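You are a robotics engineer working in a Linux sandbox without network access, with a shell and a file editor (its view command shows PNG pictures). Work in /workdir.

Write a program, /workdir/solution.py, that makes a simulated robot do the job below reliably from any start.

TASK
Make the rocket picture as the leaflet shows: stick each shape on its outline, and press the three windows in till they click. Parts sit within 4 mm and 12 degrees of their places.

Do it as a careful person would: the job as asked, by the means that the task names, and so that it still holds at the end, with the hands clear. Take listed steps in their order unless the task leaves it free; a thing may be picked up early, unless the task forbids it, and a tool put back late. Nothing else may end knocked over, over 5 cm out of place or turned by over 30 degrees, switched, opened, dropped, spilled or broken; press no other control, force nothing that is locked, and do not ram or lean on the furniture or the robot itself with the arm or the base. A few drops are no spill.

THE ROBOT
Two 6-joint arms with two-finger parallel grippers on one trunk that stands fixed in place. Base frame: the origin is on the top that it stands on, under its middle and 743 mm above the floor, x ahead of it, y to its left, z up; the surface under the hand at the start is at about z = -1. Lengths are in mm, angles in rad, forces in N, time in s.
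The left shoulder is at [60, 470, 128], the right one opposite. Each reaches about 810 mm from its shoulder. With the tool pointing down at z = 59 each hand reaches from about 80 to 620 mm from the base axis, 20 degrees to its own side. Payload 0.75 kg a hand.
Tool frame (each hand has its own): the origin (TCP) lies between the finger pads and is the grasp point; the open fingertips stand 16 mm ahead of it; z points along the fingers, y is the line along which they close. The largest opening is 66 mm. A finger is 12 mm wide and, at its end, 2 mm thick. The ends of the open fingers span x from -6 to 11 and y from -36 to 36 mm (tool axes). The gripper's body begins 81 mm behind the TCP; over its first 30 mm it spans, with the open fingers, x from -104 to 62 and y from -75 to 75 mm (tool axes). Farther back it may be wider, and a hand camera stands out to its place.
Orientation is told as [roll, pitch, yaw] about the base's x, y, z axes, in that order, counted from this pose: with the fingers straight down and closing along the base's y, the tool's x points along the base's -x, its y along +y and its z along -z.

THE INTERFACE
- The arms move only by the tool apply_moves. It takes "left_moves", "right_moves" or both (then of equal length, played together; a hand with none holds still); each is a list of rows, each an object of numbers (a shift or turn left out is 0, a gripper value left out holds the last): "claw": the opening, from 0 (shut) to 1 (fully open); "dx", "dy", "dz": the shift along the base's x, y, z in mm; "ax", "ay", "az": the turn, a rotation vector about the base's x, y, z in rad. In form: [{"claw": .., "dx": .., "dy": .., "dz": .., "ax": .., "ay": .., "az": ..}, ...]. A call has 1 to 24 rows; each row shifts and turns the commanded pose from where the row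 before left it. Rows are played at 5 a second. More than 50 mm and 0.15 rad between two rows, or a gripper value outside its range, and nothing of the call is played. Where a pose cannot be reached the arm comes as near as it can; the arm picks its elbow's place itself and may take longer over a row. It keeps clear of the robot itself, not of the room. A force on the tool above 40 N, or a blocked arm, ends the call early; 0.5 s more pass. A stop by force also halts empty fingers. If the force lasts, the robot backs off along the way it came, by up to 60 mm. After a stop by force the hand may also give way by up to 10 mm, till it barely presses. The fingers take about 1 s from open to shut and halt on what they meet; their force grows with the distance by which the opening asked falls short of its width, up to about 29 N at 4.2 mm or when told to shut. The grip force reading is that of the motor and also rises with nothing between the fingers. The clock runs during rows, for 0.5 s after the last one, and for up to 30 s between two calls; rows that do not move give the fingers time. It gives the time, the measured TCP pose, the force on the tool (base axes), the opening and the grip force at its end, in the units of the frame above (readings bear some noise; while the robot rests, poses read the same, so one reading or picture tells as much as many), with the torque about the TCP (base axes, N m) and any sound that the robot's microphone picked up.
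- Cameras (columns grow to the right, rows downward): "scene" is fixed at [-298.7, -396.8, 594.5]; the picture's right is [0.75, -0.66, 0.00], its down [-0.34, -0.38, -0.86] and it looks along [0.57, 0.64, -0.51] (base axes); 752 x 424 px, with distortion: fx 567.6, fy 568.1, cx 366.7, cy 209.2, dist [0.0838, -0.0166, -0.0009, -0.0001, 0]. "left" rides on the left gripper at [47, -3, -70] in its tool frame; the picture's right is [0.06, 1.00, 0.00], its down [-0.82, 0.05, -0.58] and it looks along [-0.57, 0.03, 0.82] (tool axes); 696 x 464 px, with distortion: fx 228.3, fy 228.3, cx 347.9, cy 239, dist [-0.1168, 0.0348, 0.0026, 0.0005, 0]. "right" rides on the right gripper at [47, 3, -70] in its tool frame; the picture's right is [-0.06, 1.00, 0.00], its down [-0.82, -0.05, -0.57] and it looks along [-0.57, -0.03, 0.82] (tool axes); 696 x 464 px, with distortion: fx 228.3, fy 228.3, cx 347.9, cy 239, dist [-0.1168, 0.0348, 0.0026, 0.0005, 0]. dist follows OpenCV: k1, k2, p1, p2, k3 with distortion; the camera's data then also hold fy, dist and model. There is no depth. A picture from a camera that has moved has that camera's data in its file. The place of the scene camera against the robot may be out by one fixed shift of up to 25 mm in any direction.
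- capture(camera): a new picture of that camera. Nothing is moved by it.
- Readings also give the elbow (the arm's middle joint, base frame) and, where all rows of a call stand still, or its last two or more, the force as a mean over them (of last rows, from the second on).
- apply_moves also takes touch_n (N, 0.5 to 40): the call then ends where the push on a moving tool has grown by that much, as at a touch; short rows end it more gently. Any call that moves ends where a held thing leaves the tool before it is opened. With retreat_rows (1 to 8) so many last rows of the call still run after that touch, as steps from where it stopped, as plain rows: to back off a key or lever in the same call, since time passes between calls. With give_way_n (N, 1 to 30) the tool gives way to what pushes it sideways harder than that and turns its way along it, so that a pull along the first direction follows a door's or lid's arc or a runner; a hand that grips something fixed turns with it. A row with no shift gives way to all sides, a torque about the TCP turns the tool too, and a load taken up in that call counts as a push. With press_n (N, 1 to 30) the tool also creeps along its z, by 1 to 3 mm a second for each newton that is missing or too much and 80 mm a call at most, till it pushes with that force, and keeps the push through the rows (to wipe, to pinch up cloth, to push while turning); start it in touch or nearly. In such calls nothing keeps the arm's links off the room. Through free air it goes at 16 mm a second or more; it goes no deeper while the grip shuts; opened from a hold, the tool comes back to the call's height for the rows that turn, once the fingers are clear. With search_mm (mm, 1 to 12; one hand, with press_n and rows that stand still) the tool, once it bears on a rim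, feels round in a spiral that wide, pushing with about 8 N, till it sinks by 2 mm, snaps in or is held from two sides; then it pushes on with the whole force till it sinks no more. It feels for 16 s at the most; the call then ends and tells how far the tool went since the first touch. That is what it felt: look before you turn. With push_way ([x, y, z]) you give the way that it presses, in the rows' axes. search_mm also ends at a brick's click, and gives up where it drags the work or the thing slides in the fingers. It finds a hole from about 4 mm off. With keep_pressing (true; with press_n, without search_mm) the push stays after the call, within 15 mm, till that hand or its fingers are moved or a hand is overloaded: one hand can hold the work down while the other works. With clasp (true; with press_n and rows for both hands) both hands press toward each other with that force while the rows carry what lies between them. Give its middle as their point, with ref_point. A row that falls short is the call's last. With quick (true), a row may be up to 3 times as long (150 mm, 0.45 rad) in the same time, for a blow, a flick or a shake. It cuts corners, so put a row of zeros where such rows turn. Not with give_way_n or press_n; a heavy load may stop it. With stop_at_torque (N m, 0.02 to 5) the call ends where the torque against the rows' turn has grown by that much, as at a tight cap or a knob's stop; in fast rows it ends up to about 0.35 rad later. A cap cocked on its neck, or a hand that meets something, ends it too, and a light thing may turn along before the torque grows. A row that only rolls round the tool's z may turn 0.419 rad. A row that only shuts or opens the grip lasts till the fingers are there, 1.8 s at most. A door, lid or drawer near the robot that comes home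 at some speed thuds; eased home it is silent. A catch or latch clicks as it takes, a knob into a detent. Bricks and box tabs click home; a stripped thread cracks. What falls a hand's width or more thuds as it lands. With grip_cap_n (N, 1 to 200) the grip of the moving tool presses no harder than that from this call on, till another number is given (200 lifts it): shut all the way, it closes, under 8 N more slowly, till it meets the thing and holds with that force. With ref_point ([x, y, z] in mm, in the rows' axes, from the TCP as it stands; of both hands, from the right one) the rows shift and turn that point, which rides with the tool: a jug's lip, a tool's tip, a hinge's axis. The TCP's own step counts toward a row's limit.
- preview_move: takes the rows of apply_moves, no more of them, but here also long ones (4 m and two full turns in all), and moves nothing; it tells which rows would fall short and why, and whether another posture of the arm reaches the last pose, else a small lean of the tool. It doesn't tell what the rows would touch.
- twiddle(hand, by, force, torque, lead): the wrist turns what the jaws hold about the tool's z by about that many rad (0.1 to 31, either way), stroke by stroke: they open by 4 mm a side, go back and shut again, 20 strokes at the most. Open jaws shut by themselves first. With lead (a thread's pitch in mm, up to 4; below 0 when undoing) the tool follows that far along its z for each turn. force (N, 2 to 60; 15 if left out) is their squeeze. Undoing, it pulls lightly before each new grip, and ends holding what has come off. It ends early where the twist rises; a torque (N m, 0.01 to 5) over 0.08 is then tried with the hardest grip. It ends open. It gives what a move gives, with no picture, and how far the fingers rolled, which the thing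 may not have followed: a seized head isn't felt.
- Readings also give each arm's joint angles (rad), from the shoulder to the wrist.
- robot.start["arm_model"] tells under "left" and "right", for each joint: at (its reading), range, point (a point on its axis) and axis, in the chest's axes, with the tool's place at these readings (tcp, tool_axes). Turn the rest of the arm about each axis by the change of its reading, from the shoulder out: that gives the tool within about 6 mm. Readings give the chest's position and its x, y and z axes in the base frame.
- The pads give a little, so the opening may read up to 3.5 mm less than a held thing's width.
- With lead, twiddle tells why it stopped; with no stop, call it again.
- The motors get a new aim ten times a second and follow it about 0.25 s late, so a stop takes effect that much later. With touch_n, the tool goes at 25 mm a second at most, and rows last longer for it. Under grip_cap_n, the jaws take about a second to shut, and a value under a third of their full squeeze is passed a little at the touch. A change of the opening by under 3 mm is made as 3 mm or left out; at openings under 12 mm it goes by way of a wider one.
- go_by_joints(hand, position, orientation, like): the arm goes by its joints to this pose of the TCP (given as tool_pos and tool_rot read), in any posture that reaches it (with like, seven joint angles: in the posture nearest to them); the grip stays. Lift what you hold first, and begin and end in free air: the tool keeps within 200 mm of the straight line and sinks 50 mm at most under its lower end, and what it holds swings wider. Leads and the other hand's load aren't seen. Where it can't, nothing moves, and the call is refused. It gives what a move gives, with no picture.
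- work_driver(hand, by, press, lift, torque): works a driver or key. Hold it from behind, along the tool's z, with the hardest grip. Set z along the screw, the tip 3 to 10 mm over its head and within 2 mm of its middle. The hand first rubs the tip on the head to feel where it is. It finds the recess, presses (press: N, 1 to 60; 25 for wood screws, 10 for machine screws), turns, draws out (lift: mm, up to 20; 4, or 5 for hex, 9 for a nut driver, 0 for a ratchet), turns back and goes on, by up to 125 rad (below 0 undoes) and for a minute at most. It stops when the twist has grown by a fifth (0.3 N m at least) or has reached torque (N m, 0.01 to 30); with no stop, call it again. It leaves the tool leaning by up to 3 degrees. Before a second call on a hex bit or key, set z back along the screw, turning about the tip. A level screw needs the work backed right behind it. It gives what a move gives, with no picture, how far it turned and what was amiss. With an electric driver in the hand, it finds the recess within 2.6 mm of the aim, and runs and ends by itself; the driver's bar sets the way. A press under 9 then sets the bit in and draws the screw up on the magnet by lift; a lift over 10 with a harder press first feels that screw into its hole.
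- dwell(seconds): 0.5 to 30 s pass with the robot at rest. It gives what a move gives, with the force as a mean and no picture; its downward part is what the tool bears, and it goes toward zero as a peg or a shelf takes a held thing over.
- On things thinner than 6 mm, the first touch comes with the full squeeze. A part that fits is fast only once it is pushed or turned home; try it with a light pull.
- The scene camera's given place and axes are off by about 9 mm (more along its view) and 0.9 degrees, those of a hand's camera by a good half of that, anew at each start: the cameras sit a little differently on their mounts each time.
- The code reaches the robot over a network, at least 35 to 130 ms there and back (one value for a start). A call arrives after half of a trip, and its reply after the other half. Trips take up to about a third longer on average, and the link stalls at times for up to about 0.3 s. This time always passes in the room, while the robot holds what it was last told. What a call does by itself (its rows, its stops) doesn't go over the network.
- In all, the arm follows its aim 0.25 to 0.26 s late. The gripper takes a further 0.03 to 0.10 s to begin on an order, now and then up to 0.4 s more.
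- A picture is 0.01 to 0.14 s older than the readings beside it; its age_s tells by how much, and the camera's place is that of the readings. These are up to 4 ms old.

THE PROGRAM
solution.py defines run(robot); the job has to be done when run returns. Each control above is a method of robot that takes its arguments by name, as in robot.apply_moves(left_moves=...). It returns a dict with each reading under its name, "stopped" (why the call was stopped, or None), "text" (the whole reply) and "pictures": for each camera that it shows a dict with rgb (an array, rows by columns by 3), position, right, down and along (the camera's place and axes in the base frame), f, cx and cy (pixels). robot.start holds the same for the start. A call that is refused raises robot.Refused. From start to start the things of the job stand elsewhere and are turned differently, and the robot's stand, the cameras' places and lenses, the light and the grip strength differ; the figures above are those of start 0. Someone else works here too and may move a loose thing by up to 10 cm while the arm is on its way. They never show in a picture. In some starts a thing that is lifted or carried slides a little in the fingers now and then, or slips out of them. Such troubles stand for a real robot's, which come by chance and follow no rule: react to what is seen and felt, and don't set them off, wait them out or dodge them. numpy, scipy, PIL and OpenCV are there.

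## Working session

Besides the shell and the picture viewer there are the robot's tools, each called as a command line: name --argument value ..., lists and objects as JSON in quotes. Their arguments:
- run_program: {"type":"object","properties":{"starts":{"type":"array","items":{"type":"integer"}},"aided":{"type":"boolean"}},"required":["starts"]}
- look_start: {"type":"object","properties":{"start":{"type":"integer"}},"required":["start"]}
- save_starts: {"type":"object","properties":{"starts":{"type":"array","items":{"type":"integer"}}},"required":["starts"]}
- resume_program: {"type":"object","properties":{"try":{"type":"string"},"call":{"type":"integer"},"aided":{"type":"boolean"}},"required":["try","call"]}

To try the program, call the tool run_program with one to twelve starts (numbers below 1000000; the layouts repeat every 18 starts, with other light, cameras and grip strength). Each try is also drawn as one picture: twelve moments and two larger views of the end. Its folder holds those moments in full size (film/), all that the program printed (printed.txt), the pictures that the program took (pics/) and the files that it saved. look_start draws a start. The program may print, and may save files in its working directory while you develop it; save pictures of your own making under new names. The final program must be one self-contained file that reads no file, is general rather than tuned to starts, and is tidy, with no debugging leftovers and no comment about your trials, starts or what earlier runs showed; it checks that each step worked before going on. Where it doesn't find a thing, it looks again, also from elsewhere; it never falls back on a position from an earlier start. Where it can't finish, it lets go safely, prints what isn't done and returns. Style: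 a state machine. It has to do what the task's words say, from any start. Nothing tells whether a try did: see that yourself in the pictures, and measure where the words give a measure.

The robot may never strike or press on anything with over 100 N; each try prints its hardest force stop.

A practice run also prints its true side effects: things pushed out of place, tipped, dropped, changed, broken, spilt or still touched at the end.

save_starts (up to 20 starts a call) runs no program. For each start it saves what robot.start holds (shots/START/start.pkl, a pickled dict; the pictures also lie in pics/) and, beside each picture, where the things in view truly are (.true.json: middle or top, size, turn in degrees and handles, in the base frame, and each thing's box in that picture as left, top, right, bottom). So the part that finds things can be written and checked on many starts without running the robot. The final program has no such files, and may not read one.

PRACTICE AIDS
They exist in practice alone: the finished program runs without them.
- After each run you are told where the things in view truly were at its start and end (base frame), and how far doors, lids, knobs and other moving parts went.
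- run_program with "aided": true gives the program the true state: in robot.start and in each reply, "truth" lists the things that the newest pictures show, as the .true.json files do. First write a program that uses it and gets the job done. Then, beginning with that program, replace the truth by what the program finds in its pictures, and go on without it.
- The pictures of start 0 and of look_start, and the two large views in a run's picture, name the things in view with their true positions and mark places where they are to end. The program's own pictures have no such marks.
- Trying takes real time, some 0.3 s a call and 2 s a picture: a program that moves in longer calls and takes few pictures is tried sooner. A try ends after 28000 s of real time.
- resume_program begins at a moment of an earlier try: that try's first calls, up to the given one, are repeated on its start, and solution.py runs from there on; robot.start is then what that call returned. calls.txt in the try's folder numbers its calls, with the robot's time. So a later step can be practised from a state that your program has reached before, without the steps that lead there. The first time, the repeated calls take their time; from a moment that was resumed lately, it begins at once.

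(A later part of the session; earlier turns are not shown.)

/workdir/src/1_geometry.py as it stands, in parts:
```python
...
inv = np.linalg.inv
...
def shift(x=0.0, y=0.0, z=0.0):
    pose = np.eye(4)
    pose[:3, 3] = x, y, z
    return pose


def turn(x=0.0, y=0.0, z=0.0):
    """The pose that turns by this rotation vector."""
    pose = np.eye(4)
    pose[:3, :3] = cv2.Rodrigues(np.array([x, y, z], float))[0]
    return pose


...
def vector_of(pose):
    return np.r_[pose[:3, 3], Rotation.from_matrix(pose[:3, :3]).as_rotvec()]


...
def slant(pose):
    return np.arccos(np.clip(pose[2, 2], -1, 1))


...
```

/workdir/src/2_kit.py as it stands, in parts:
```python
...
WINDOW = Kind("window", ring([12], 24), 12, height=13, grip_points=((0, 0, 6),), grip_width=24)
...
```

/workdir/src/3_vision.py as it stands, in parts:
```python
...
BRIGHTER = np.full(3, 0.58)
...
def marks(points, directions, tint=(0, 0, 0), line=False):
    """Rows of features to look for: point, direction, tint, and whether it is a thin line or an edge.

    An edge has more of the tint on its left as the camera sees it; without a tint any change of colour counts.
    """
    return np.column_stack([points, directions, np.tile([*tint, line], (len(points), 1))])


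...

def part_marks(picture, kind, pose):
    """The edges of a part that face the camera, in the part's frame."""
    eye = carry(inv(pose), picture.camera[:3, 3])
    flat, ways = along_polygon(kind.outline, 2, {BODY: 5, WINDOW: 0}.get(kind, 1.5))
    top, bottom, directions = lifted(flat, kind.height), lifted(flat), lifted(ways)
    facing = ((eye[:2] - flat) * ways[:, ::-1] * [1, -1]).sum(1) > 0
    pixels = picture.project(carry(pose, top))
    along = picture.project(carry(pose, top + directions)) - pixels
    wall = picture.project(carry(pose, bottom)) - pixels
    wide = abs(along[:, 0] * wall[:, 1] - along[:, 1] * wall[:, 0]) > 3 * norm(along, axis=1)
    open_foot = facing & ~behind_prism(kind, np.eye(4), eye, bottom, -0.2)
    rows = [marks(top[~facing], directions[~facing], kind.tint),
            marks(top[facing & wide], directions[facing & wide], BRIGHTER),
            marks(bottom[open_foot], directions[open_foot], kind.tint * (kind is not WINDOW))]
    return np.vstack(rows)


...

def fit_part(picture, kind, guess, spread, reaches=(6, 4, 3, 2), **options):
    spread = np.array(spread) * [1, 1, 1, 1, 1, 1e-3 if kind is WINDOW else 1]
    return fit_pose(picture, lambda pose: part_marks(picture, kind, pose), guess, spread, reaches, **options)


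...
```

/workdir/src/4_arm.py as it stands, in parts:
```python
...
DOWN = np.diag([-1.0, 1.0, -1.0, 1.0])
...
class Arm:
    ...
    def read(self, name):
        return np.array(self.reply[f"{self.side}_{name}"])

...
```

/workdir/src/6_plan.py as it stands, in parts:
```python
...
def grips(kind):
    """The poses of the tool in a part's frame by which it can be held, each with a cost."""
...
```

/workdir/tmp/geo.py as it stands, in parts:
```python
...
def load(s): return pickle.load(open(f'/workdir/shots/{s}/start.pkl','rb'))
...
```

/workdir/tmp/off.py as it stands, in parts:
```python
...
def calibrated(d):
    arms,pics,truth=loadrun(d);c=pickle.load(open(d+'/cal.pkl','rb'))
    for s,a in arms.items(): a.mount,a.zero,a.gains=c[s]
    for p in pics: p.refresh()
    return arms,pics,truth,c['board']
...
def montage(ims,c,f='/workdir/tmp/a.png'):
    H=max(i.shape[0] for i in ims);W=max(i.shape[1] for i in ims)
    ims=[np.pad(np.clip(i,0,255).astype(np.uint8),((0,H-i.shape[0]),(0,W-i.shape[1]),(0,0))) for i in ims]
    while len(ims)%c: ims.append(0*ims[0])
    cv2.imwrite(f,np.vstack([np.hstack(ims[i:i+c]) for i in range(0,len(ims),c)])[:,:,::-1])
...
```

```bash
cd /workdir && cat src/6_*.py src/dev.py
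```

```text
# ---------------------------------------------------------------------------------------------- planning

HOVER = shift(z=38)
PICK_MARGIN, RELEASE_MARGIN = 4.5, 2.0
HAND_OUTLINE = np.array([[-110, -30], [-35, -77], [35, -77], [68, -28], [68, 28], [35, 77], [-35, 77], [-110, 30]])
HAND_POINTS = np.vstack([lifted(np.vstack([HAND_OUTLINE, along_polygon(HAND_OUTLINE, 30)[0]]), z) for z in (-78, -135)]
                        + [lifted(ring([50], 10), -200), [[62, -20, -58], [62, 20, -58]]])


def finger_points(opening):
    """Points on the outside of both fingers, in the tool's frame."""
    return np.array([[x, side * (opening / 2 + y), 16 - back]
                     for back in (0, 3, 7, 12, 25, 45, 70) for side in (1, -1)
                     for x in (-1.5 - 0.36 * back, 3.3, 8.1 + 0.21 * back) for y in (0.1 * back, 2.3 + 0.42 * back)])


def grips(kind):
    """The poses of the tool in a part's frame by which it can be held, each with a cost."""
    for rank, point in enumerate(kind.grip_points):
        for yaw in (np.pi / 2, -np.pi / 2)[:1 + kind.symmetry % 2]:
            for pitch in (0, 0.2, -0.2, 0.4, -0.4, 0.6, -0.6):
                grip = shift(*point) @ shift(z=3 * abs(pitch)) @ turn(z=yaw) @ turn(y=pitch) @ DOWN @ inv(FINGERTIPS)
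                yield grip, 3 * (rank > 0) + (60 if kind is WINDOW else 20) * pitch ** 2


def shortage(margin, least, ample):
    """A cost that is nil for an ample margin, rises to 10 at the least one, and is endless below that."""
    return np.inf if margin < least else 10 * (max(ample - margin, 0) / (ample - least)) ** 2


@dataclass
class Plan:
    """Which arm holds a part how, and where it puts it down."""
    cost: float
    arm: Arm = None
    grip: np.ndarray = None
    source: np.ndarray = None
    goal: np.ndarray = None
    final: bool = True


def cheapest(plans):
    return min(plans, key=lambda plan: plan.cost, default=Plan(np.inf))


class Planner:
    def __init__(self, scene, arms):
        self.scene, self.arms = scene, arms

    def arm_clearance(self, arm, joints):
        tool, points, _ = arm.chain(joints)
        gaps = self.scene.clearance(np.vstack([np.linspace(points[2], points[3], 6), carry(tool, HAND_POINTS)]))
        return min(gaps[:6].min() - 40, gaps[6:].min())

    def posture_cost(self, arm, tool):
        joints = arm.inverse(tool)
        cost = (shortage(joints[2], 0.2, 0.7) + shortage(min(*(joints - JOINT_RANGES[0]), *(JOINT_RANGES[1] - joints)), 0.08, 0.3)
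                + shortage(arm.upper * np.cos(joints[1]), -140, -40) + 0.1 * joints[5] ** 2)
        return cost if cost == np.inf else cost + shortage(self.arm_clearance(arm, joints), 5, 35)

    def cost(self, arm, tool, part, margin):
        """How awkward it is to have the hand at a part, with the fingers that far off it, and above it."""
        cost = (self.posture_cost(arm, tool) + self.posture_cost(arm, HOVER @ tool)) / 2
        if cost == np.inf:
            return cost
        fingers = carry(tool, finger_points(part.kind.grip_width + 2 * margin))
        return (cost + shortage(self.scene.clearance(fingers).min(), -2, 12)
                + shortage(self.scene.room(fingers, part), -2, 4))

    def best_twin(self, arm, part, pose, grip, margin):
        """The cost and the pose of the best of the like poses of a part."""
        options = [(self.cost(arm, pose @ twin @ grip, part, margin), pose @ twin) for twin in part.kind.twins]
        return min(options, key=lambda option: option[0])

    def picks(self, part, pose):
        plans = []
        for arm in self.arms:
            for grip, extra in grips(part.kind):
                cost, source = self.best_twin(arm, part, pose, grip, PICK_MARGIN)
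                there = step_between(arm.pose(), HOVER @ source @ grip)
                plans.append(Plan(cost + extra - (norm(there[:3]) < 30 and norm(there[3:]) < 0.15), arm, grip, source))
        return sorted(plans, key=lambda plan: plan.cost)

    def transfer(self, part, picks, goal):
        """The best of the picks for bringing the part to the goal."""
        best = Plan(np.inf)
        for pick in picks:
            if pick.cost >= best.cost:
                break
            cost, twin = self.best_twin(pick.arm, part, goal, pick.grip, RELEASE_MARGIN)
            best = cheapest([best, Plan(pick.cost + cost, pick.arm, pick.grip, pick.source, twin)])
        return best

    def plan(self, part, goal):
        """Straight to the goal if that goes well, else to a free spot from which the part can be taken on."""
        picks = self.picks(part, part.pose)
        plans = [self.transfer(part, picks, goal)]
        if plans[0].cost > picks[0].cost + 14:
            middle = shift(230, 60 * picks[0].arm.sign)
            for spot in sorted(self.scene.free_spots(part), key=lambda each: apart(each, middle))[:9:3]:
                for quarter in range(4 if part.kind.symmetry < 5 else 1):
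                    stop = spot @ turn(z=quarter * np.pi / 2)
                    first = self.transfer(part, picks, stop)
                    if first.cost + 8 < cheapest(plans).cost:
                        first.cost += 8 + self.transfer(part, self.picks(part, stop), goal).cost
                        first.final = False
                        plans.append(first)
        return cheapest(plans)

    def best_pose(self, options):
        """The arm and the pose of the tool that go best together, of poses that each come with a cost."""
        return min(((self.posture_cost(arm, tool) + extra + (apart(arm.pose(), arm.home) < 20), arm, tool)
                    for tool, extra in options for arm in self.arms), key=lambda option: option[0])

    def overhead(self, place, height):
        """An arm and a pose with the camera as straight above the place as it gets."""
        mount = shift(*-self.arms[0].drawn_mount[:3, 3] * [1, 0, 1])
        return self.best_pose([(shift(*place[:3, 3]) @ turn(z=yaw) @ turn(x=roll, y=lean) @ shift(z=height)
                                @ turn(y=0.2) @ DOWN @ mount, 40 * np.hypot(roll, lean))
                               for yaw in np.arange(-3, 3.1, 0.5)
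                               for roll, lean in ((0, 0), (0.25, 0), (-0.25, 0), (0, -0.25), (0, -0.5))])[1:]

    def pressing(self, place):
        """An arm and a pose with the fingertips on the place, as upright as they get."""
        return self.best_pose([(shift(*place[:3, 3]) @ turn(z=yaw) @ turn(x=roll) @ DOWN @ inv(FINGERTIPS), 30 * abs(roll))
                               for yaw in np.arange(-3, 3.1, 0.5) for roll in (0, 0.2, -0.2, 0.4, -0.4)])[1:]

    @staticmethod
    def leg(arm, start, end):
        """Joint angles on the way between two poses, on which the tool does not dip."""
        first, last = arm.inverse(start), arm.inverse(end)
        count = int(max(norm(end[:3, 3] - start[:3, 3]) / 28, abs(last - first).max() / 0.1)) + 1
        way = []
        for share in np.arange(1, count + 1) / count:
            pose = arm.forward(first + (last - first) * share)
            pose[2, 3] = max(pose[2, 3], start[2, 3] + (end[2, 3] - start[2, 3]) * share)
            way.append(arm.inverse(pose))
        return way

    def route(self, arm, goal):
        """Joint angles along a free way to the goal: the direct one, or else a higher one nearer to the arm."""
        start, options = arm.pose(), []
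        load = np.vstack([finger_points(FULL_OPENING)[::5], lifted(ring([35], 8), 22)])

        def margin(joints):
            return min(self.arm_clearance(arm, joints), self.scene.clearance(carry(arm.forward(joints), load)).min())

        needed = min(20, margin(arm.joints()) - 2, margin(arm.inverse(goal)) - 2)
        hub = arm.inverse(shift(270, 170 * arm.sign, 130) @ DOWN)
        hub[5] = (arm.joints()[5] + arm.inverse(goal)[5]) / 2
        up, over = (shift(z=max(0, 105 - pose[2, 3])) @ pose for pose in (start, goal))
        for stops in ([], [up, over], [up, arm.forward(hub), over]):
            way = [joints for a, b in zip([start] + stops, stops + [goal]) for joints in self.leg(arm, a, b)]
            options.append((min(map(margin, way)), way))
            if options[-1][0] >= needed:
                break
        return max(options, key=lambda option: option[0])[1]




# ---- dev wrapper
import pickle as _pk, threading as _th, os as _os, time as _tm, traceback as _tb
np.set_printoptions(precision=2, suppress=True, linewidth=200)
class _Rec:
    def __init__(s, robot):
        s._r = robot; s.start = robot.start; s.Refused = robot.Refused; s.n = 0
        s.log = [dict(n=0, call='start', kw={}, r=s._strip(robot.start))]
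    def _strip(s, r):
        r = dict(r)
        r['pictures'] = {c: {k: v for k, v in p.items() if k != 'rgb'} for c, p in r.get('pictures', {}).items()}
        return r
    def __getattr__(s, name):
        def f(**kw):
            r = getattr(s._r, name)(**kw); s.n += 1
            s.log.append(dict(n=s.n, call=name, kw=kw, r=s._strip(r)))
            ex = {k: v for k, v in r.items() if not k.startswith(('left_', 'right_', 'chest', 'left joints', 'right joints')) and k not in ('time', 'text', 'pictures', 'truth') and v}
            if ex: dbg('  >>', ex)
            for c, p in r.get('pictures', {}).items():
                p['n'] = s.n; s.log[-1]['png'] = cv2.imencode('.png', p['rgb'])[1]
            return r
        return f
_run = run
_f = None
def dbg(*a):
    print(f'[{REC.n}]', *a, file=_f, flush=True)
def dbg_cal(job):
    _pk.dump(dict({a.side: (a.mount, a.zero, a.gains) for a in job.arms}, board=job.scene.board), open('cal.pkl', 'wb'))
    dbg([(p.kind.name, p.pose[:2, 3].round().tolist(), round(float(p.score), 1)) for p in job.scene.loose])
def run(robot):
    global REC, _f
    import _thread
    for sec, fn in ((LIMIT, _thread.interrupt_main), (LIMIT + 60, lambda: _os._exit(1))):
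        t = _th.Timer(sec, fn); t.daemon = True; t.start()
    REC = _Rec(robot); _f = open('dbg.txt', 'w'); t0 = _tm.time()
    try: _run(REC)
    except BaseException: print(_tb.format_exc()[-900:])
    finally:
        dbg('real', round(_tm.time() - t0), 'cpu', round(_tm.process_time())); _pk.dump(REC.log, open('log.pkl', 'wb'))
LIMIT = globals().get('LIMIT', 1500)
```

```bash
cd /workdir && cat src/7_*.py
```

```text
# ----------------------------------------------------------------------------------------------- the job

TRIES_PER_STEP = 8
GRIP_FORCE, STICK_FORCE, CLICK_FORCE = 22, 10, 31
PLACE_TOLERANCE, TURN_TOLERANCE = 3.0, np.radians(7)


class State(Enum):
    SURVEY = auto()
    CHOOSE = auto()
    SEARCH = auto()
    LOOK_ROUND = auto()
    FIND_BOARD = auto()
    INSPECT = auto()
    PICK = auto()
    CARRY = auto()
    PUT_BACK = auto()
    LAY_DOWN = auto()
    STICK = auto()
    INSERT = auto()
    PRESS = auto()
    CHECK = auto()
    TICK_OFF = auto()
    RECOVER = auto()
    FINISH = auto()
    DONE = auto()


@dataclass(eq=False)
class Step:
    """One part to fit: a window's place is in the body's frame, any other in the board's."""
    kind: Kind
    place: np.ndarray
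    tries: int = 0
    done: bool = False


class Job:
    """The state machine. Each state is the method of its name and returns the next state."""

    def __init__(self, robot):
        self.robot = robot
        self.arms = [Arm(robot, "left"), Arm(robot, "right")]
        self.steps = [Step(*outline) for outline in OUTLINES]
        self.steps[5:5] = [Step(WINDOW, shift(0, y, BODY.height - SOCKET_DEPTH)) for y in SOCKETS]
        self.scene = self.planner = self.step = self.part = self.plan = self.held = None
        self.mishaps, self.board_lost = 0, False

    def run(self):
        state = State.SURVEY
        while state is not State.DONE:
            dbg(state.name, self.step and self.step.kind.name)
            try:
                state = getattr(self, state.name.lower())()
            except (Blocked, self.robot.Refused) as reason:
                print(f"Stopped in {state.name}: {reason}")
                dbg("!! stopped", reason)
                self.mishaps += 1
                state = State.RECOVER if self.mishaps < 15 else State.DONE

    def look(self, arm):
        return Picture(self.robot.capture(camera=arm.side)["pictures"][arm.side], arm)

    def travel(self, arm, goal, opening=None):
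        """Brings one hand to a pose above the table, once the other is out of its way."""
        for other in self.arms:
            if other is not arm and apart(other.pose(), other.home) > 20:
                self.arm = other
                other.follow(self.planner.route(other, other.home), 45, FULL_OPENING)
        self.arm = arm
        if apart(arm.pose(), arm.home) < 20 and self.held is None:
            arm.anchor()
        arm.follow(self.planner.route(arm, goal), 45, opening)
        dbg("  travel", step_between(arm.pose(), goal) * [1, 1, 1, 57, 57, 57])
        if norm(fingertips(arm.pose()) - fingertips(goal)) > 15:
            raise Blocked("the hand fell short")

    @staticmethod
    def table_views(arm):
        return [shift(x, y * arm.sign, z) @ turn(y=pitch) @ DOWN
                for x, y, z, pitch in ((380, 330, 240, -0.15), (270, 230, 240, 0), (150, 170, 220, 0.3))]

    @staticmethod
    def board_views(arm, board):
        way = np.r_[board[:2, 3] - arm.shoulder[:2], 0]
        distance, bearing = norm(way), np.arctan2(way[1], way[0])
        for reach, height, yaw in ((470, 400, 0), (530, 330, bearing), (390, 350, bearing + 1.3 * arm.sign)):
            reach = min(reach, distance + 60)
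            lean = min(0.8 * np.arctan2(distance - reach, height), 0.5)
            yield (shift(*(arm.shoulder + way * reach / distance)[:2], height)
                   @ turn(*np.cross(way / distance, [0, 0, lean])) @ turn(z=yaw) @ shift(z=-arm.hand) @ DOWN)

    def tour(self, arm, views):
        self.arm, pictures = arm, []
        for view in views:
            arm.follow([arm.inverse(view)], opening=FULL_OPENING)
            pictures.append(self.look(arm))
        return pictures

    def wanted(self):
        return [step.kind for step in self.steps if not step.done]

    def body(self):
        return next(part for part in self.scene.stuck if part.kind is BODY)

    def goal(self):
        place = self.step.place
        if self.step.kind is WINDOW:
            place = self.body().pose @ place
        elif self.step.kind is BODY:
            place = shift(y=-0.5) @ place
        elif self.step.kind is NOSE:
            place = shift(y=np.clip(self.body().pose[1, 3] - BODY_PLACE[1, 3] + 1, 0, 2.2)) @ place
        return self.scene.board @ place

    def survey(self):
        for arm in self.arms:
            arm.anchor()
        self.arms[1].follow([self.arms[1].inverse(self.arms[1].home)])
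        pictures, sightings = [], []

        def sight_board(new):
            for picture in new:
                picture.refresh()
                pictures.append(picture)
                fit = search_board(picture, 0)
                if fit.count > 90 and fit.share > 0.6:
                    sightings.append((picture, inv(picture.camera) @ fit.pose, fit.information))

        for arm in self.arms:
            first = self.tour(arm, self.table_views(arm))
            arm.mount, _ = fit_mount(first)
            arm.gains = grey_gains(first)
            sight_board(first)
            board = sightings[-1][0].camera @ sightings[-1][1] if sightings else shift(330, 0)
            sight_board(self.tour(arm, [*self.board_views(arm, board), arm.home]))
        board, misfits = calibrate(self.arms, sightings)
        dbg("cal", misfits)
        for picture in pictures:
            picture.refresh()
        self.scene = Scene(board, pictures, self.arms)
        self.planner = Planner(self.scene, self.arms)
        self.scene.take_stock(pictures, self.wanted())
        dbg_cal(self)
        return State.CHOOSE

    def choose(self):
        self.step = next((step for step in self.steps if not step.done), None)
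        if self.step is None or self.step.tries >= TRIES_PER_STEP:
            return State.FINISH
        self.step.tries += 1
        options = [(self.planner.plan(part, self.goal()), part) for part in self.scene.loose
                   if part.kind is self.step.kind]
        self.plan, self.part = min(options, key=lambda option: option[0].cost, default=(Plan(np.inf), None))
        dbg("  plans", [(round(plan.cost, 1), plan.final) for plan, _ in options])
        return State.SEARCH if self.plan.cost == np.inf else State.INSPECT

    def search(self):
        pictures = []
        swing = shift(30 * np.sin(2 * self.step.tries), 60 * np.cos(2 * self.step.tries))
        for arm in self.arms:
            views = [swing @ view for view in self.table_views(arm)]
            self.travel(arm, views[0], FULL_OPENING)
            pictures += self.tour(arm, [*views, *self.board_views(arm, swing @ self.scene.board), arm.home])
        self.scene.take_stock(pictures, self.wanted())
        return State.CHOOSE

    def sight_part(self, arm, view):
        """Looks for the chosen part from a pose. Gives the picture if it shows the part."""
        self.travel(arm, view, FULL_OPENING)
        picture = self.look(arm)
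        return picture if self.part in self.scene.update(picture, self.part.pose) else None

    def look_round(self):
        for height in (220, 330):
            if self.sight_part(*self.planner.overhead(self.part.pose, height)):
                self.part.pose[2, 3] = self.scene.ground(self.part.pose)
                return State.CHOOSE
        return State.SEARCH

    def inspect(self):
        part = self.part
        if part.kind is NOSE:
            picture = self.sight_part(*self.planner.overhead(part.pose, 140))
            if picture is None or apart(part.pose, self.plan.source) > 18:
                return State.LOOK_ROUND
            part.pose = apex_up(picture, part.pose)
            self.plan = self.planner.plan(part, self.goal())
        for _ in range(3):
            if self.plan.cost == np.inf:
                break
            before = part.pose
            if not self.sight_part(self.plan.arm, HOVER @ self.plan.source @ self.plan.grip):
                return State.LOOK_ROUND
            if part.kind is NOSE:
                if apart(part.pose, before) > 10:
                    break
                part.pose = part.pose @ turn(z=2 * np.pi / 3 * round(heading(inv(part.pose) @ before) * 1.5 / np.pi))
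            self.plan = self.planner.plan(part, self.goal())
            if self.plan.arm is self.arm:
                way = step_between(self.arm.pose(), HOVER @ self.plan.source @ self.plan.grip)
                if norm(way[:3]) < 15 and norm(way[3:]) < 0.4:
                    return State.PICK
        return State.CHOOSE

    def pick(self):
        arm, kind = self.arm, self.part.kind
        opening = kind.grip_width + 2 * PICK_MARGIN
        arm.descend(self.plan.source @ self.plan.grip, 1.2 if kind is NOSE else 1.8, opening)
        arm.set_fingers(0, grip_cap_n=GRIP_FORCE)
        dbg("  grip", arm.read("opening"), arm.read("finger_force"), round(slant(self.plan.grip @ DOWN), 1))
        if arm.holds(kind):
            self.held = inv(arm.pose()) @ self.plan.source
            self.held[1, 3] = inv(self.plan.grip)[1, 3]
        else:
            arm.set_fingers(opening)
        arm.rise(HOVER[2, 3])
        return State.CHOOSE if self.held is None else State.CARRY

    def sight_held(self, picture):
        """Finds how the part lies between the fingers, where it may have slid."""
        def attempts(slides, spread):
            return [fit_part(picture, self.part.kind, picture.tool @ shift(x, 0, z) @ self.held, spread, (6, 4, 3, 2, 2))
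                    for x, z in slides]

        fit = max(attempts([(0, 0), (2.5, 0), (-2.5, 0)], [2, 2, 0.5, 0.015, 0.015, 0.1]), key=lambda each: each.share - each.misfit)
        if fit.share < 0.75:
            loose = attempts([(x, z) for x in (-7, -3.5, 0, 3.5, 7) for z in (0, 3)], [3, 3, 2, 0.1, 0.1, 0.2])
            dbg("  loose fit", round(fit.share, 2), max(each.share for each in loose))
            fit = max([fit] + loose, key=lambda each: each.share + 0.12 * (each is fit))
        dbg("  held", vector_of(inv(picture.tool @ self.held) @ fit.pose) * [1, 1, 1, 57, 57, 57], fit.count, round(fit.share, 2), picture.opening)
        if fit.share > 0.5:
            self.held = inv(picture.tool) @ fit.pose
        return fit.share > 0.5

    def sight_board(self, picture, guess=None):
        """Corrects the board's pose, most exactly under the hand."""
        guess = self.scene.board if guess is None else guess
        pivot = shift(*carry(inv(guess), picture.tool[:3, 3])[:2])
        others = self.scene.parts(self.part) + [
            (self.part.kind, self.part.pose if self.held is None else picture.tool @ self.held)]
        for reaches in ((9, 6, 4, 2, 2), (24, 16, 10, 6, 4, 2, 2)):
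            fit = fit_pose(picture, lambda pose: board_marks(picture, pose), guess,
                           [reaches[0] / 2, reaches[0] / 2, 2, 0.004, 0.004, reaches[0] / 400], reaches, pivot, others)
            dbg("  board", vector_of(inv(self.scene.board @ pivot) @ fit.pose @ pivot) * [1, 1, 1, 57, 57, 57], fit.count, round(fit.share, 2))
            if fit.share > 0.7 and fit.count > 25:
                self.scene.board = levelled(fit.pose @ pivot) @ inv(pivot)
                return True
        return False

    def find_board(self):
        for height in (300, 360):
            self.travel(*self.planner.overhead(self.scene.board, height), FULL_OPENING)
            picture = self.look(self.arm)
            board = self.scene.board
            guess, _ = match_shape(picture, SLAB, board[:2, 3], board[2, 3] - SLAB.height)
            guess = max((guess @ twin @ shift(z=SLAB.height) for twin in SLAB.twins), key=lambda pose: pose[0] @ board[0])
            if self.sight_board(picture, guess):
                break
        return State.CHOOSE

    def sight_body(self, picture):
        """Corrects the board's pose by the body, whose holes the windows have to meet."""
        body = self.body()
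        others = [(kind, pose) for kind, pose in self.scene.parts(self.part) if kind is not BODY]
        fit = fit_pose(picture, lambda pose: np.vstack([part_marks(picture, BODY, pose), SOCKET_MARKS]),
                       self.scene.board @ body.pose, [1, 1, 0.7, 0.004, 0.004, 0.01], (4, 3, 2, 2),
                       others=others + [(WINDOW, picture.tool @ self.held)])
        dbg("  body", vector_of(inv(self.scene.board @ body.pose) @ fit.pose) * [1, 1, 1, 57, 57, 57], fit.count, round(fit.share, 2))
        if fit.share > 0.6:
            self.scene.board = levelled(fit.pose @ self.step.place) @ inv(body.pose @ self.step.place)

    def put_back(self):
        self.plan.goal = self.plan.source
        self.travel(self.arm, HOVER @ self.plan.goal @ self.plan.grip)
        return State.LAY_DOWN

    def carry(self):
        twin = inv(self.goal()) @ self.plan.goal
        self.travel(self.arm, shift(z=28) @ self.plan.goal @ self.plan.grip)
        if not self.arm.holds(self.part.kind):
            return State.RECOVER
        picture = self.look(self.arm)
        seen = self.sight_held(picture)
        if not self.plan.final:
            return State.LAY_DOWN
        self.board_lost = not self.sight_board(picture)
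        if self.board_lost or not seen:
            return State.PUT_BACK
        if self.part.kind is WINDOW:
            self.sight_body(picture)
        self.plan.goal = self.goal() @ twin
        return State.INSERT if self.part.kind is WINDOW else State.STICK

    def let_go(self):
        arm = self.arm
        arm.lower(0, 0)
        self.part.pose = levelled(arm.pose() @ self.held)
        self.held = None
        arm.set_fingers(self.part.kind.grip_width + 2 * RELEASE_MARGIN)
        arm.rise(HOVER[2, 3])

    def lay_down(self):
        tool = self.plan.goal @ inv(self.held)
        self.arm.descend(shift(z=4) @ tool, 4)
        self.arm.touch_down(tool)
        self.let_go()
        self.part.pose[2, 3] = self.scene.ground(self.part.pose)
        return State.FIND_BOARD if self.board_lost else State.CHOOSE

    def stick(self):
        arm, tool = self.arm, self.plan.goal @ inv(self.held)
        arm.descend(self.plan.goal @ shift(0, 2 * (self.part.kind is NOSE), 3.5) @ inv(self.held), 3)
        arm.line_up(tool, 0.7)
        arm.touch_down(tool)
        for force in (STICK_FORCE, 1.6 * STICK_FORCE):
            arm.lower(0, force)
            if arm.bearing() > 0.8 * STICK_FORCE:
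                break
        dbg("  landed", fingertips(arm.pose()) - fingertips(tool))
        self.let_go()
        return State.CHECK

    def insert(self):
        arm, tool = self.arm, self.plan.goal @ inv(self.held)
        arm.descend(shift(z=SOCKET_DEPTH + 2.5) @ tool, 2.5)
        arm.line_up(shift(z=SOCKET_DEPTH) @ tool, 0.3)
        dbg(self.look(arm) and "")
        arm.touch_down(tool)
        dbg("  landed", fingertips(arm.pose()) - fingertips(tool))
        dbg(self.look(arm) and "")
        self.let_go()
        return State.CHECK

    def check(self):
        part = self.part
        self.arm.set_fingers(FULL_OPENING)
        picture = self.look(self.arm)
        self.sight_board(picture)
        fit = max((fit_part(picture, part.kind, guess, [3, 3, 0.7, 0.01, 0.01, 0.1], (6, 4, 2, 2),
                            others=[each for each in self.scene.parts(part) if each[0] is WINDOW])
                   for guess in (self.goal(), part.pose)), key=lambda each: each.share)
        error = inv(self.goal()) @ fit.pose
        twist = abs(wrapped(heading(error), 2 * np.pi / part.kind.symmetry)) * (part.kind is not WINDOW)
        dbg("  placed", error[:3, 3], round(np.degrees(twist), 1), fit.count, round(fit.share, 2))
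        part.pose = levelled(fit.pose)
        if fit.share < 0.45 or norm(error[:3, 3]) > PLACE_TOLERANCE or twist > TURN_TOLERANCE:
            return State.CHOOSE
        return State.PRESS if part.kind is WINDOW else State.TICK_OFF

    def press(self):
        arm, tool = self.planner.pressing(self.goal() @ shift(z=WINDOW.height))
        self.travel(arm, shift(z=30) @ tool, 0)
        arm.descend(shift(z=5) @ tool, 3)
        arm.line_up(tool, 1.5)
        arm.sounds.clear()
        arm.touch_down(tool)
        for force in range(12, 55, 6):
            if clicked(arm) or arm.bearing() > CLICK_FORCE:
                break
            arm.lower(0, force)
        arm.lower(0, 0)
        arm.rise(30)
        return State.TICK_OFF if clicked(arm) else State.CHOOSE

    def tick_off(self):
        self.scene.loose.remove(self.part)
        self.scene.stuck.append(Part(self.part.kind, inv(self.scene.board) @ self.part.pose))
        self.step.done = True
        self.arm.anchor()
        return State.CHOOSE

    def recover(self):
        arm = self.arm
        arm.rise(20)
        arm.anchor()
        if self.scene is None:
            return State.SURVEY
        if self.held is None:
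            return State.CHOOSE
        if arm.read("opening") > 5:
            return State.PUT_BACK
        self.part.pose = levelled(arm.pose() @ self.held)
        self.part.pose[2, 3] = self.scene.ground(self.part.pose)
        self.held = None
        return State.LOOK_ROUND

    def finish(self):
        self.travel(self.arm, self.arm.home, FULL_OPENING)
        print("Not done:", [kind.name for kind in self.wanted()])
        return State.DONE


def clicked(arm):
    return any(word in sound for sound in arm.sounds for word in ("snap", "click"))


def run(robot):
    Job(robot).run()
```

```bash
cd /workdir && cat tmp/off.py tmp/q7.py tmp/trk.py; ls runs/009_start18 runs/008_start19; cat runs/008_start19/printed.txt | head
```

```text
import sys,glob,pickle,time;sys.path.insert(0,'/workdir/tmp')
exec(compile(''.join(open(f).read() for f in sorted(glob.glob('/workdir/src/[1-9]*.py'))),'/workdir/tmp/lib.py','exec'))
dbg=lambda *a:None
np.set_printoptions(precision=2,suppress=True,linewidth=200)
class Fake:
    def __init__(s,start): s.start=start
def loadlog(d):
    log=pickle.load(open(d+'/log.pkl','rb'))
    for l in log:
        if 'png' in l:
            for p in l['r']['pictures'].values(): p['rgb']=cv2.imdecode(l['png'],1);p['n']=l['n']
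    return log
def loadrun(d):
    log=loadlog(d);rb=Fake(log[0]['r']);arms={s:Arm(rb,s) for s in('left','right')};pics=[];truth={}
    for l in log:
        for t in l['r'].get('truth',[]): truth[(t['name'],round(t['centre'][0]/4),round(t['centre'][1]/4))]=t
        if 'left_tool_pos' in l['r']:
            for a in arms.values(): a.reply=l['r']
        if l['call']=='capture' and l['kw']['camera']!='scene':
            c=l['kw']['camera'];pics.append(Picture(l['r']['pictures'][c],arms[c]))
    return arms,pics,list(truth.values())
def tpose(t): return shift(*t['centre'])@turn(z=np.radians(t['yaw']))
def calibrated(d):
    arms,pics,truth=loadrun(d);c=pickle.load(open(d+'/cal.pkl','rb'))
    for s,a in arms.items(): a.mount,a.zero,a.gains=c[s]
    for p in pics: p.refresh()
    return arms,pics,truth,c['board']
SURV=sorted(glob.glob('/workdir/runs/00[78]_*'))
def montage(ims,c,f='/workdir/tmp/a.png'):
    H=max(i.shape[0] for i in ims);W=max(i.shape[1] for i in ims)
    ims=[np.pad(np.clip(i,0,255).astype(np.uint8),((0,H-i.shape[0]),(0,W-i.shape[1]),(0,0))) for i in ims]
    while len(ims)%c: ims.append(0*ims[0])
    cv2.imwrite(f,np.vstack([np.hstack(ims[i:i+c]) for i in range(0,len(ims),c)])[:,:,::-1])
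def gauge(truth,board):
    B=tpose([t for t in truth if t['name']=='picture board'][0])@shift(z=2);return board@inv(B)
def jointlog(d):
    """per apply_moves call: n, side, joints before, aims (joint space per row), joints after, wrench"""
    log=pickle.load(open(d+'/log.pkl','rb'));rb=Fake(log[0]['r']);arms={s:Arm(rb,s) for s in('left','right')};out=[]
    for l in log[1:]:
        if l['call']=='go_by_joints': a=arms[l['kw']['hand']];a.aim=a.reading()
        if l['call']=='apply_moves':
            s='left' if 'left_moves' in l['kw'] else 'right';a=arms[s];q0=a.inverse(a.reading());A=[]
            for r in l['kw'][s+'_moves']: a.aim=stepped(a.aim,np.array([r.get(k,0) for k in ROW_KEYS]));A.append(a.inverse(a.aim))
            a.reply=l['r'];out.append((l['n'],a,q0,np.array(A),a.inverse(a.reading()),np.r_[a.read('wrist_force'),a.read('ft_torque')*1000],a.read('joint angles')[[0,1,3,4,5,6]]))
        if 'left_tool_pos' in l['r']:
            for a in arms.values(): a.reply=l['r']
    return out
from off import *
import off
off.dbg=print
d='/workdir/runs/009_start18'
arms,pics,truth,board=calibrated(d);P={p.data['n']:p for p in pics};N=sorted(P);ims=[]
def show(p,rows,im,k=3):
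    ok,sp,_=find_marks(p,rows,2)
    for q,s,o,t in zip(p.project(rows[:,:3]),p.shows(rows[:,:3]),ok,sp):
        if s: cv2.circle(im,(int((q[0]+.5)*k),int((q[1]+.5)*k)),1,(0,255,255) if o and norm(q-t)<1 else (255,0,0),-1)
for n,pitch in ((231,0),(294,0),(339,.4)):
    p=P[n];G=[g for g,_ in grips(WINDOW)];g=min(G,key=lambda g:slant(p.tool@inv(g)))
    f=fit_part(p,WINDOW,p.tool@inv(g)@shift(z=-1.5),[2,2,.5,.015,.015,.1],(8,6,4,3,2,2))
    b=fit_part(p,BODY,board@shift(y=10),[2,2,1,.004,.004,.02],(8,6,4,2),others=[(WINDOW,f.pose)])
    b2=fit_pose(p,lambda q:SOCKET_MARKS,b.pose,[1,1,.01,.0004,.0004,.01],(3,2,2),others=[(WINDOW,f.pose)]+[(WINDOW,b.pose@shift(0,y,7)) for y in SOCKETS[:(231,294,339).index(n)]]);print(f.share,b.share,b2.share,vector_of(inv(b.pose)@b2.pose))
    im=cv2.resize(p.rgb*1.4,None,fx=3,fy=3,interpolation=cv2.INTER_CUBIC);show(p,moved_marks(f.pose,part_marks(p,WINDOW,f.pose)),im);show(p,moved_marks(b.pose,SOCKET_MARKS),im);ims.append(im[380:800,850:1270])
montage(ims,3)
for n in N:
    if 361<n<380 or n==402:
        p=P[n];z=board[2,3]-4*(n<400)
        for k,f,s in find_parts(p,grid_round(p.tool[:2,3],100,z+13,1.5),z,[NOSE]): print(n,s,np.degrees(heading(apex_up(p,levelled(f.pose)))))
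from off import *
d=sys.argv[1];log=pickle.load(open(d+'/log.pkl','rb'));seen=set();B=None
for l in log:
    T=l['r'].get('truth',[])
    if l['call'] not in('capture','start'):continue
    for t in T:
        if t['name']=='picture board':B=tpose(t)
    o=''
    for t in T:
        k=(t['name'],tuple(t['centre']),t['yaw'],t['tilt'])
        if B is None or k in seen or t['name'].startswith(('letter','leaf')):continue
        seen.add(k);r=vector_of(inv(B)@tpose(t))
        if t['name']=='picture board':o+=f" BOARD{t['centre']}{t['yaw']}"
        elif abs(r[0])<100 and abs(r[1])<135 and (r[2]<8 or t['name'][0]=='w' and r[2]<20):o+=f" {t['name'][:3]}({r[0]:.1f},{r[1]:.1f},{r[2]-2:.0f} y{r[5]*57.3:.0f} t{t['tilt']} {t['foot_top_z'] if t['name'][0]=='w' else ''})"
    if o:print(l['n'],o)
runs/008_start19:
cal.pkl
calls.txt
dbg.txt
film
film.png
log.pkl
printed.txt
solution.py

runs/009_start18:
cal.pkl
calls.txt
dbg.txt
film
film.png
log.pkl
pics
printed.txt
solution.py
```

```bash
cd /workdir && cat > tmp/q8.py <<'E'
from off import *
d='/workdir/runs/009_start18'
arms,pics,truth,board=calibrated(d);P={p.data['n']:p for p in pics};N=sorted(P);ims=[]
print(N)
for n in (231,294,339):
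    p=P[n]
    im=cv2.resize(p.rgb*1.5,None,fx=4,fy=4,interpolation=cv2.INTER_CUBIC);ims.append(im[540:1060,1150:1670])
montage(ims,3)
E
cd tmp && timeout 200 python3 q8.py
```

```text
[5, 7, 9, 11, 13, 15, 17, 19, 21, 23, 25, 27, 29, 31, 34, 42, 44, 46, 48, 59, 68, 70, 76, 78, 80, 82, 92, 101, 103, 114, 116, 118, 121, 132, 140, 143, 150, 152, 154, 156, 167, 175, 177, 188, 190, 192, 194, 205, 213, 215, 225, 227, 229, 231, 239, 247, 252, 256, 263, 265, 267, 269, 280, 288, 290, 292, 294, 305, 315, 320, 322, 333, 335, 337, 339, 347, 356, 361, 364, 367, 378, 380, 382, 384, 395, 402, 405, 414, 416, 418, 421, 429, 437, 439, 450, 452, 454, 456, 464, 472, 474, 485, 487, 489, 492, 503, 511, 513, 524, 526, 528, 530, 541, 551]
```

View /workdir/tmp/a.png

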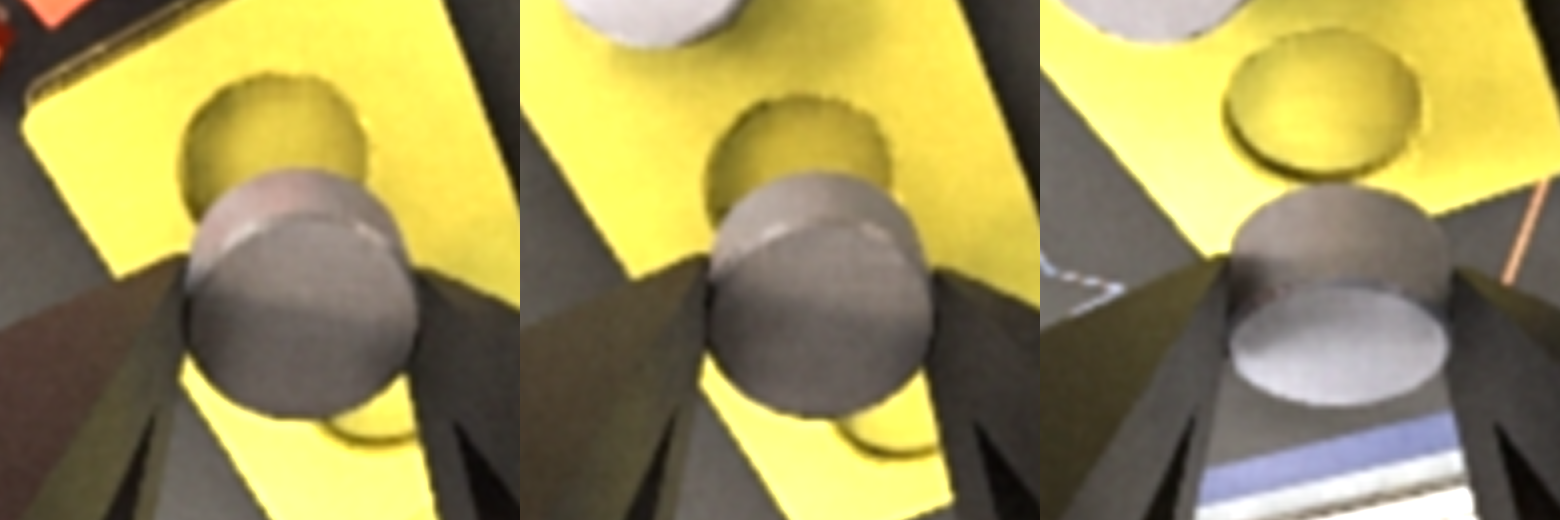

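```bash
cd /workdir && python3 - <<'E'
import re
p='src/3_vision.py';s=open(p).read()
s=s.replace('''def part_marks(picture, kind, pose):
    """The edges of a part that face the camera, in the part's frame."""''','''def part_marks(picture, kind, pose, shaded=False):
    """The edges of a part that face the camera, in the part's frame. In the hand's shade, only hues count."""''')
s=s.replace('''    rows = [marks(top[~facing], directions[~facing], kind.tint),
            marks(top[facing & wide], directions[facing & wide], BRIGHTER),
''','''    rows = [marks(top[~facing], directions[~facing], kind.tint * (not shaded or kind is not WINDOW)),
            marks(top[facing & wide], directions[facing & wide], BRIGHTER * (not shaded)),
''')
s=s.replace('''def fit_part(picture, kind, guess, spread, reaches=(6, 4, 3, 2), **options):''','''def fit_part(picture, kind, guess, spread, reaches=(6, 4, 3, 2), others=(), shaded=False):''')
s=s.replace('''lambda pose: part_marks(picture, kind, pose), guess, spread, reaches, **options)''','''lambda pose: part_marks(picture, kind, pose, shaded), guess, spread, reaches, others=others)''')
open(p,'w').write(s)
E
sed -i 's/\[2,2,.5,.015,.015,.1\],(8,6,4,3,2,2))/[2,2,.5,.015,.015,.1],(8,6,4,3,2,2),shaded=True);print(vector_of(g@inv(p.tool)@f.pose))/' tmp/q7.py; cd tmp; timeout 200 python3 q7.py
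```

```text
[-0.06 -0.51 -1.57  0.01  0.   -0.  ]
0.8166666666666667 0.8053097345132744 0.8048780487804879 [ 0.26 -0.45 -0.   -0.    0.    0.  ]
[-0.03 -0.03 -1.57  0.   -0.   -0.  ]
0.6101694915254238 1.0 0.8076923076923077 [ 0.2  -0.41 -0.   -0.    0.    0.  ]
[-0.06  1.08 -1.49 -0.   -0.   -0.  ]
0.5483870967741935 1.0 0.9629629629629629 [-0.05 -0.71 -0.   -0.   -0.    0.  ]
  apex [59.92 59.44 60.64] 30.372784953901576
364 0.8778330683708191 125.25279450037715
  apex [60.06 60.2  59.74] 32.99549339149728
367 0.9024293422698975 5.243586520338631
  apex [59.82 59.74 60.44] 47.09907102988429
378 0.836866991777046 125.29496589056473
  apex [60.2  59.97 59.83] 36.07405433493299
402 0.6961445643170046 145.96894754773416
```

View /workdir/tmp/a.png

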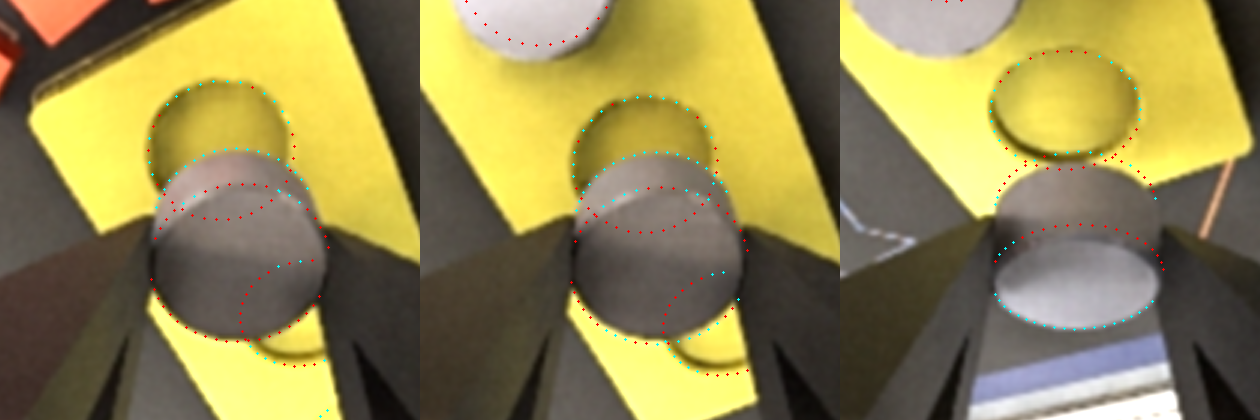

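```bash
cd /workdir && sed -i 's/\[2,2,.5,.015,.015,.1\],(8,6,4,3,2,2),shaded/[2,2,1.5,.1,.015,.1],(8,6,4,3,2,2),shaded/' tmp/q7.py; cd tmp; timeout 200 python3 q7.py | head -6
```

```text
[-0.05 -0.21 -1.82  0.02  0.   -0.  ]
0.8620689655172413 0.8053097345132744 0.8048780487804879 [ 0.26 -0.45 -0.   -0.    0.    0.  ]
[-0.06  0.45 -3.12  0.01  0.   -0.  ]
0.864406779661017 1.0 0.8148148148148148 [ 0.14 -0.44 -0.   -0.    0.    0.  ]
[-0.01  1.12 -1.44 -0.04  0.   -0.  ]
0.6612903225806451 1.0 0.9629629629629629 [-0.05 -0.71 -0.   -0.   -0.    0.  ]
```

View /workdir/tmp/a.png

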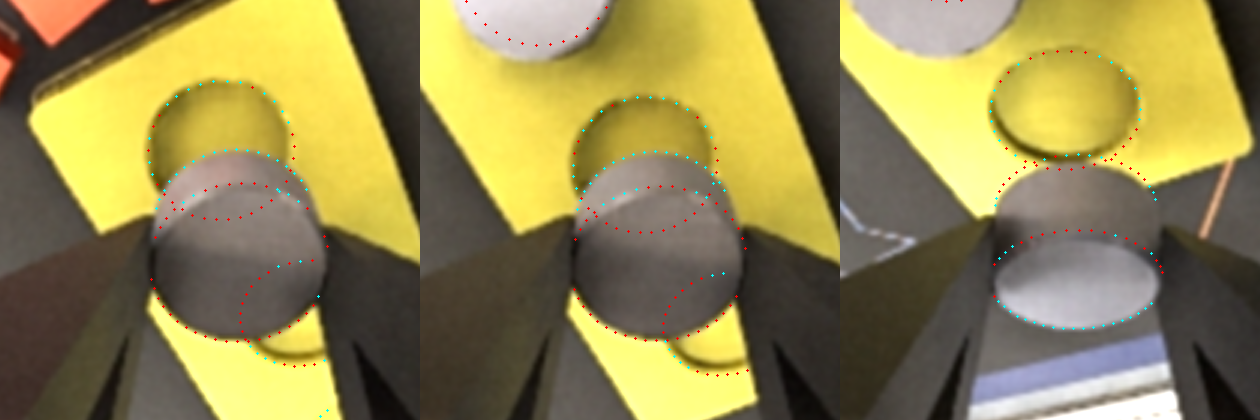

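```bash
cd /workdir && cat > tmp/q8.py <<'E'
from off import *
d='/workdir/runs/009_start18'
log=pickle.load(open(d+'/log.pkl','rb'))
arms,pics,truth,board=calibrated(d);P={p.data['n']:p for p in pics};N=sorted(P);ims=[]
for n in (231,294,339):
    p=P[n];G=[g for g,_ in grips(WINDOW)];g=min(G,key=lambda g:slant(p.tool@inv(g)))
    print(n,slant(p.tool@DOWN),slant(p.tool@inv(g)),p.opening,[t for t in log[n]['r']['truth'] if t['name'][0]=='w' and t['centre'][2]>30])
    for a in (-.3,-.15,0,.15):
        f=fit_part(p,WINDOW,p.tool@inv(g)@shift(z=4.5)@turn(x=a)@shift(z=-6),[2,2,1.5,.1,.015,.1],(6,4,3,2,2),shaded=True);print(a,vector_of(g@inv(p.tool)@f.pose),f.share,f.misfit)
E
cd tmp && timeout 200 python3 q8.py
```

```text
231 0.0033649227081295158 0.0033649227081295158 22.9 [{'name': 'window disc', 'centre': [335.0, 186.0, 41.0], 'size': [24.0, 24.0, 13.0], 'yaw': 51.0, 'tilt': 0, 'foot_top_z': [34.0, 47.0]}]
-0.3 [-0.01 -1.57 -1.41 -0.26 -0.    0.  ] 0.7166666666666667 0.2192099198551148
-0.15 [-0.12 -0.46 -2.2  -0.07  0.   -0.  ] 0.95 0.11196566668740193
0 [-0.12 -0.33 -2.29 -0.06  0.   -0.  ] 0.9666666666666667 0.11202006077434218
0.15 [-0.03 -0.01 -1.94  0.04  0.    0.  ] 0.8771929824561403 0.1533690157201405
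294 0.008826530839312749 0.008826530839312749 22.9 [{'name': 'window disc', 'centre': [371.0, 184.0, 39.0], 'size': [24.0, 24.0, 13.0], 'yaw': 84.0, 'tilt': 1, 'foot_top_z': [32.0, 46.0]}]
-0.3 [-0.15 -0.95 -2.28 -0.24 -0.    0.  ] 0.75 0.23826216143580822
-0.15 [-0.15  0.18 -3.39 -0.1   0.   -0.  ] 0.9152542372881356 0.12005755078852126
0 [-0.06  0.46 -3.13  0.01  0.   -0.  ] 0.847457627118644 0.15060967921849813
0.15 [ 0.17  0.74 -1.82  0.19  0.    0.  ] 0.7222222222222222 0.1443254071466496
339 0.4028006739302855 0.003810557103699385 22.9 [{'name': 'window disc', 'centre': [409.0, 182.0, 40.0], 'size': [24.0, 24.0, 13.0], 'yaw': 44.0, 'tilt': 4, 'foot_top_z': [32.0, 47.0]}]
-0.3 [-0.14  0.8  -0.86 -0.14 -0.    0.  ] 0.7619047619047619 0.25144775223768095
-0.15 [-0.14  1.74 -1.52 -0.11 -0.    0.  ] 0.967741935483871 0.17692215048030038
0 [-0.01  1.12 -1.44 -0.04  0.   -0.  ] 0.6612903225806451 0.21084840985777212
0.15 [-0.    0.94 -1.49  0.08 -0.   -0.  ] 0.5645161290322581 0.24028870959998758
```

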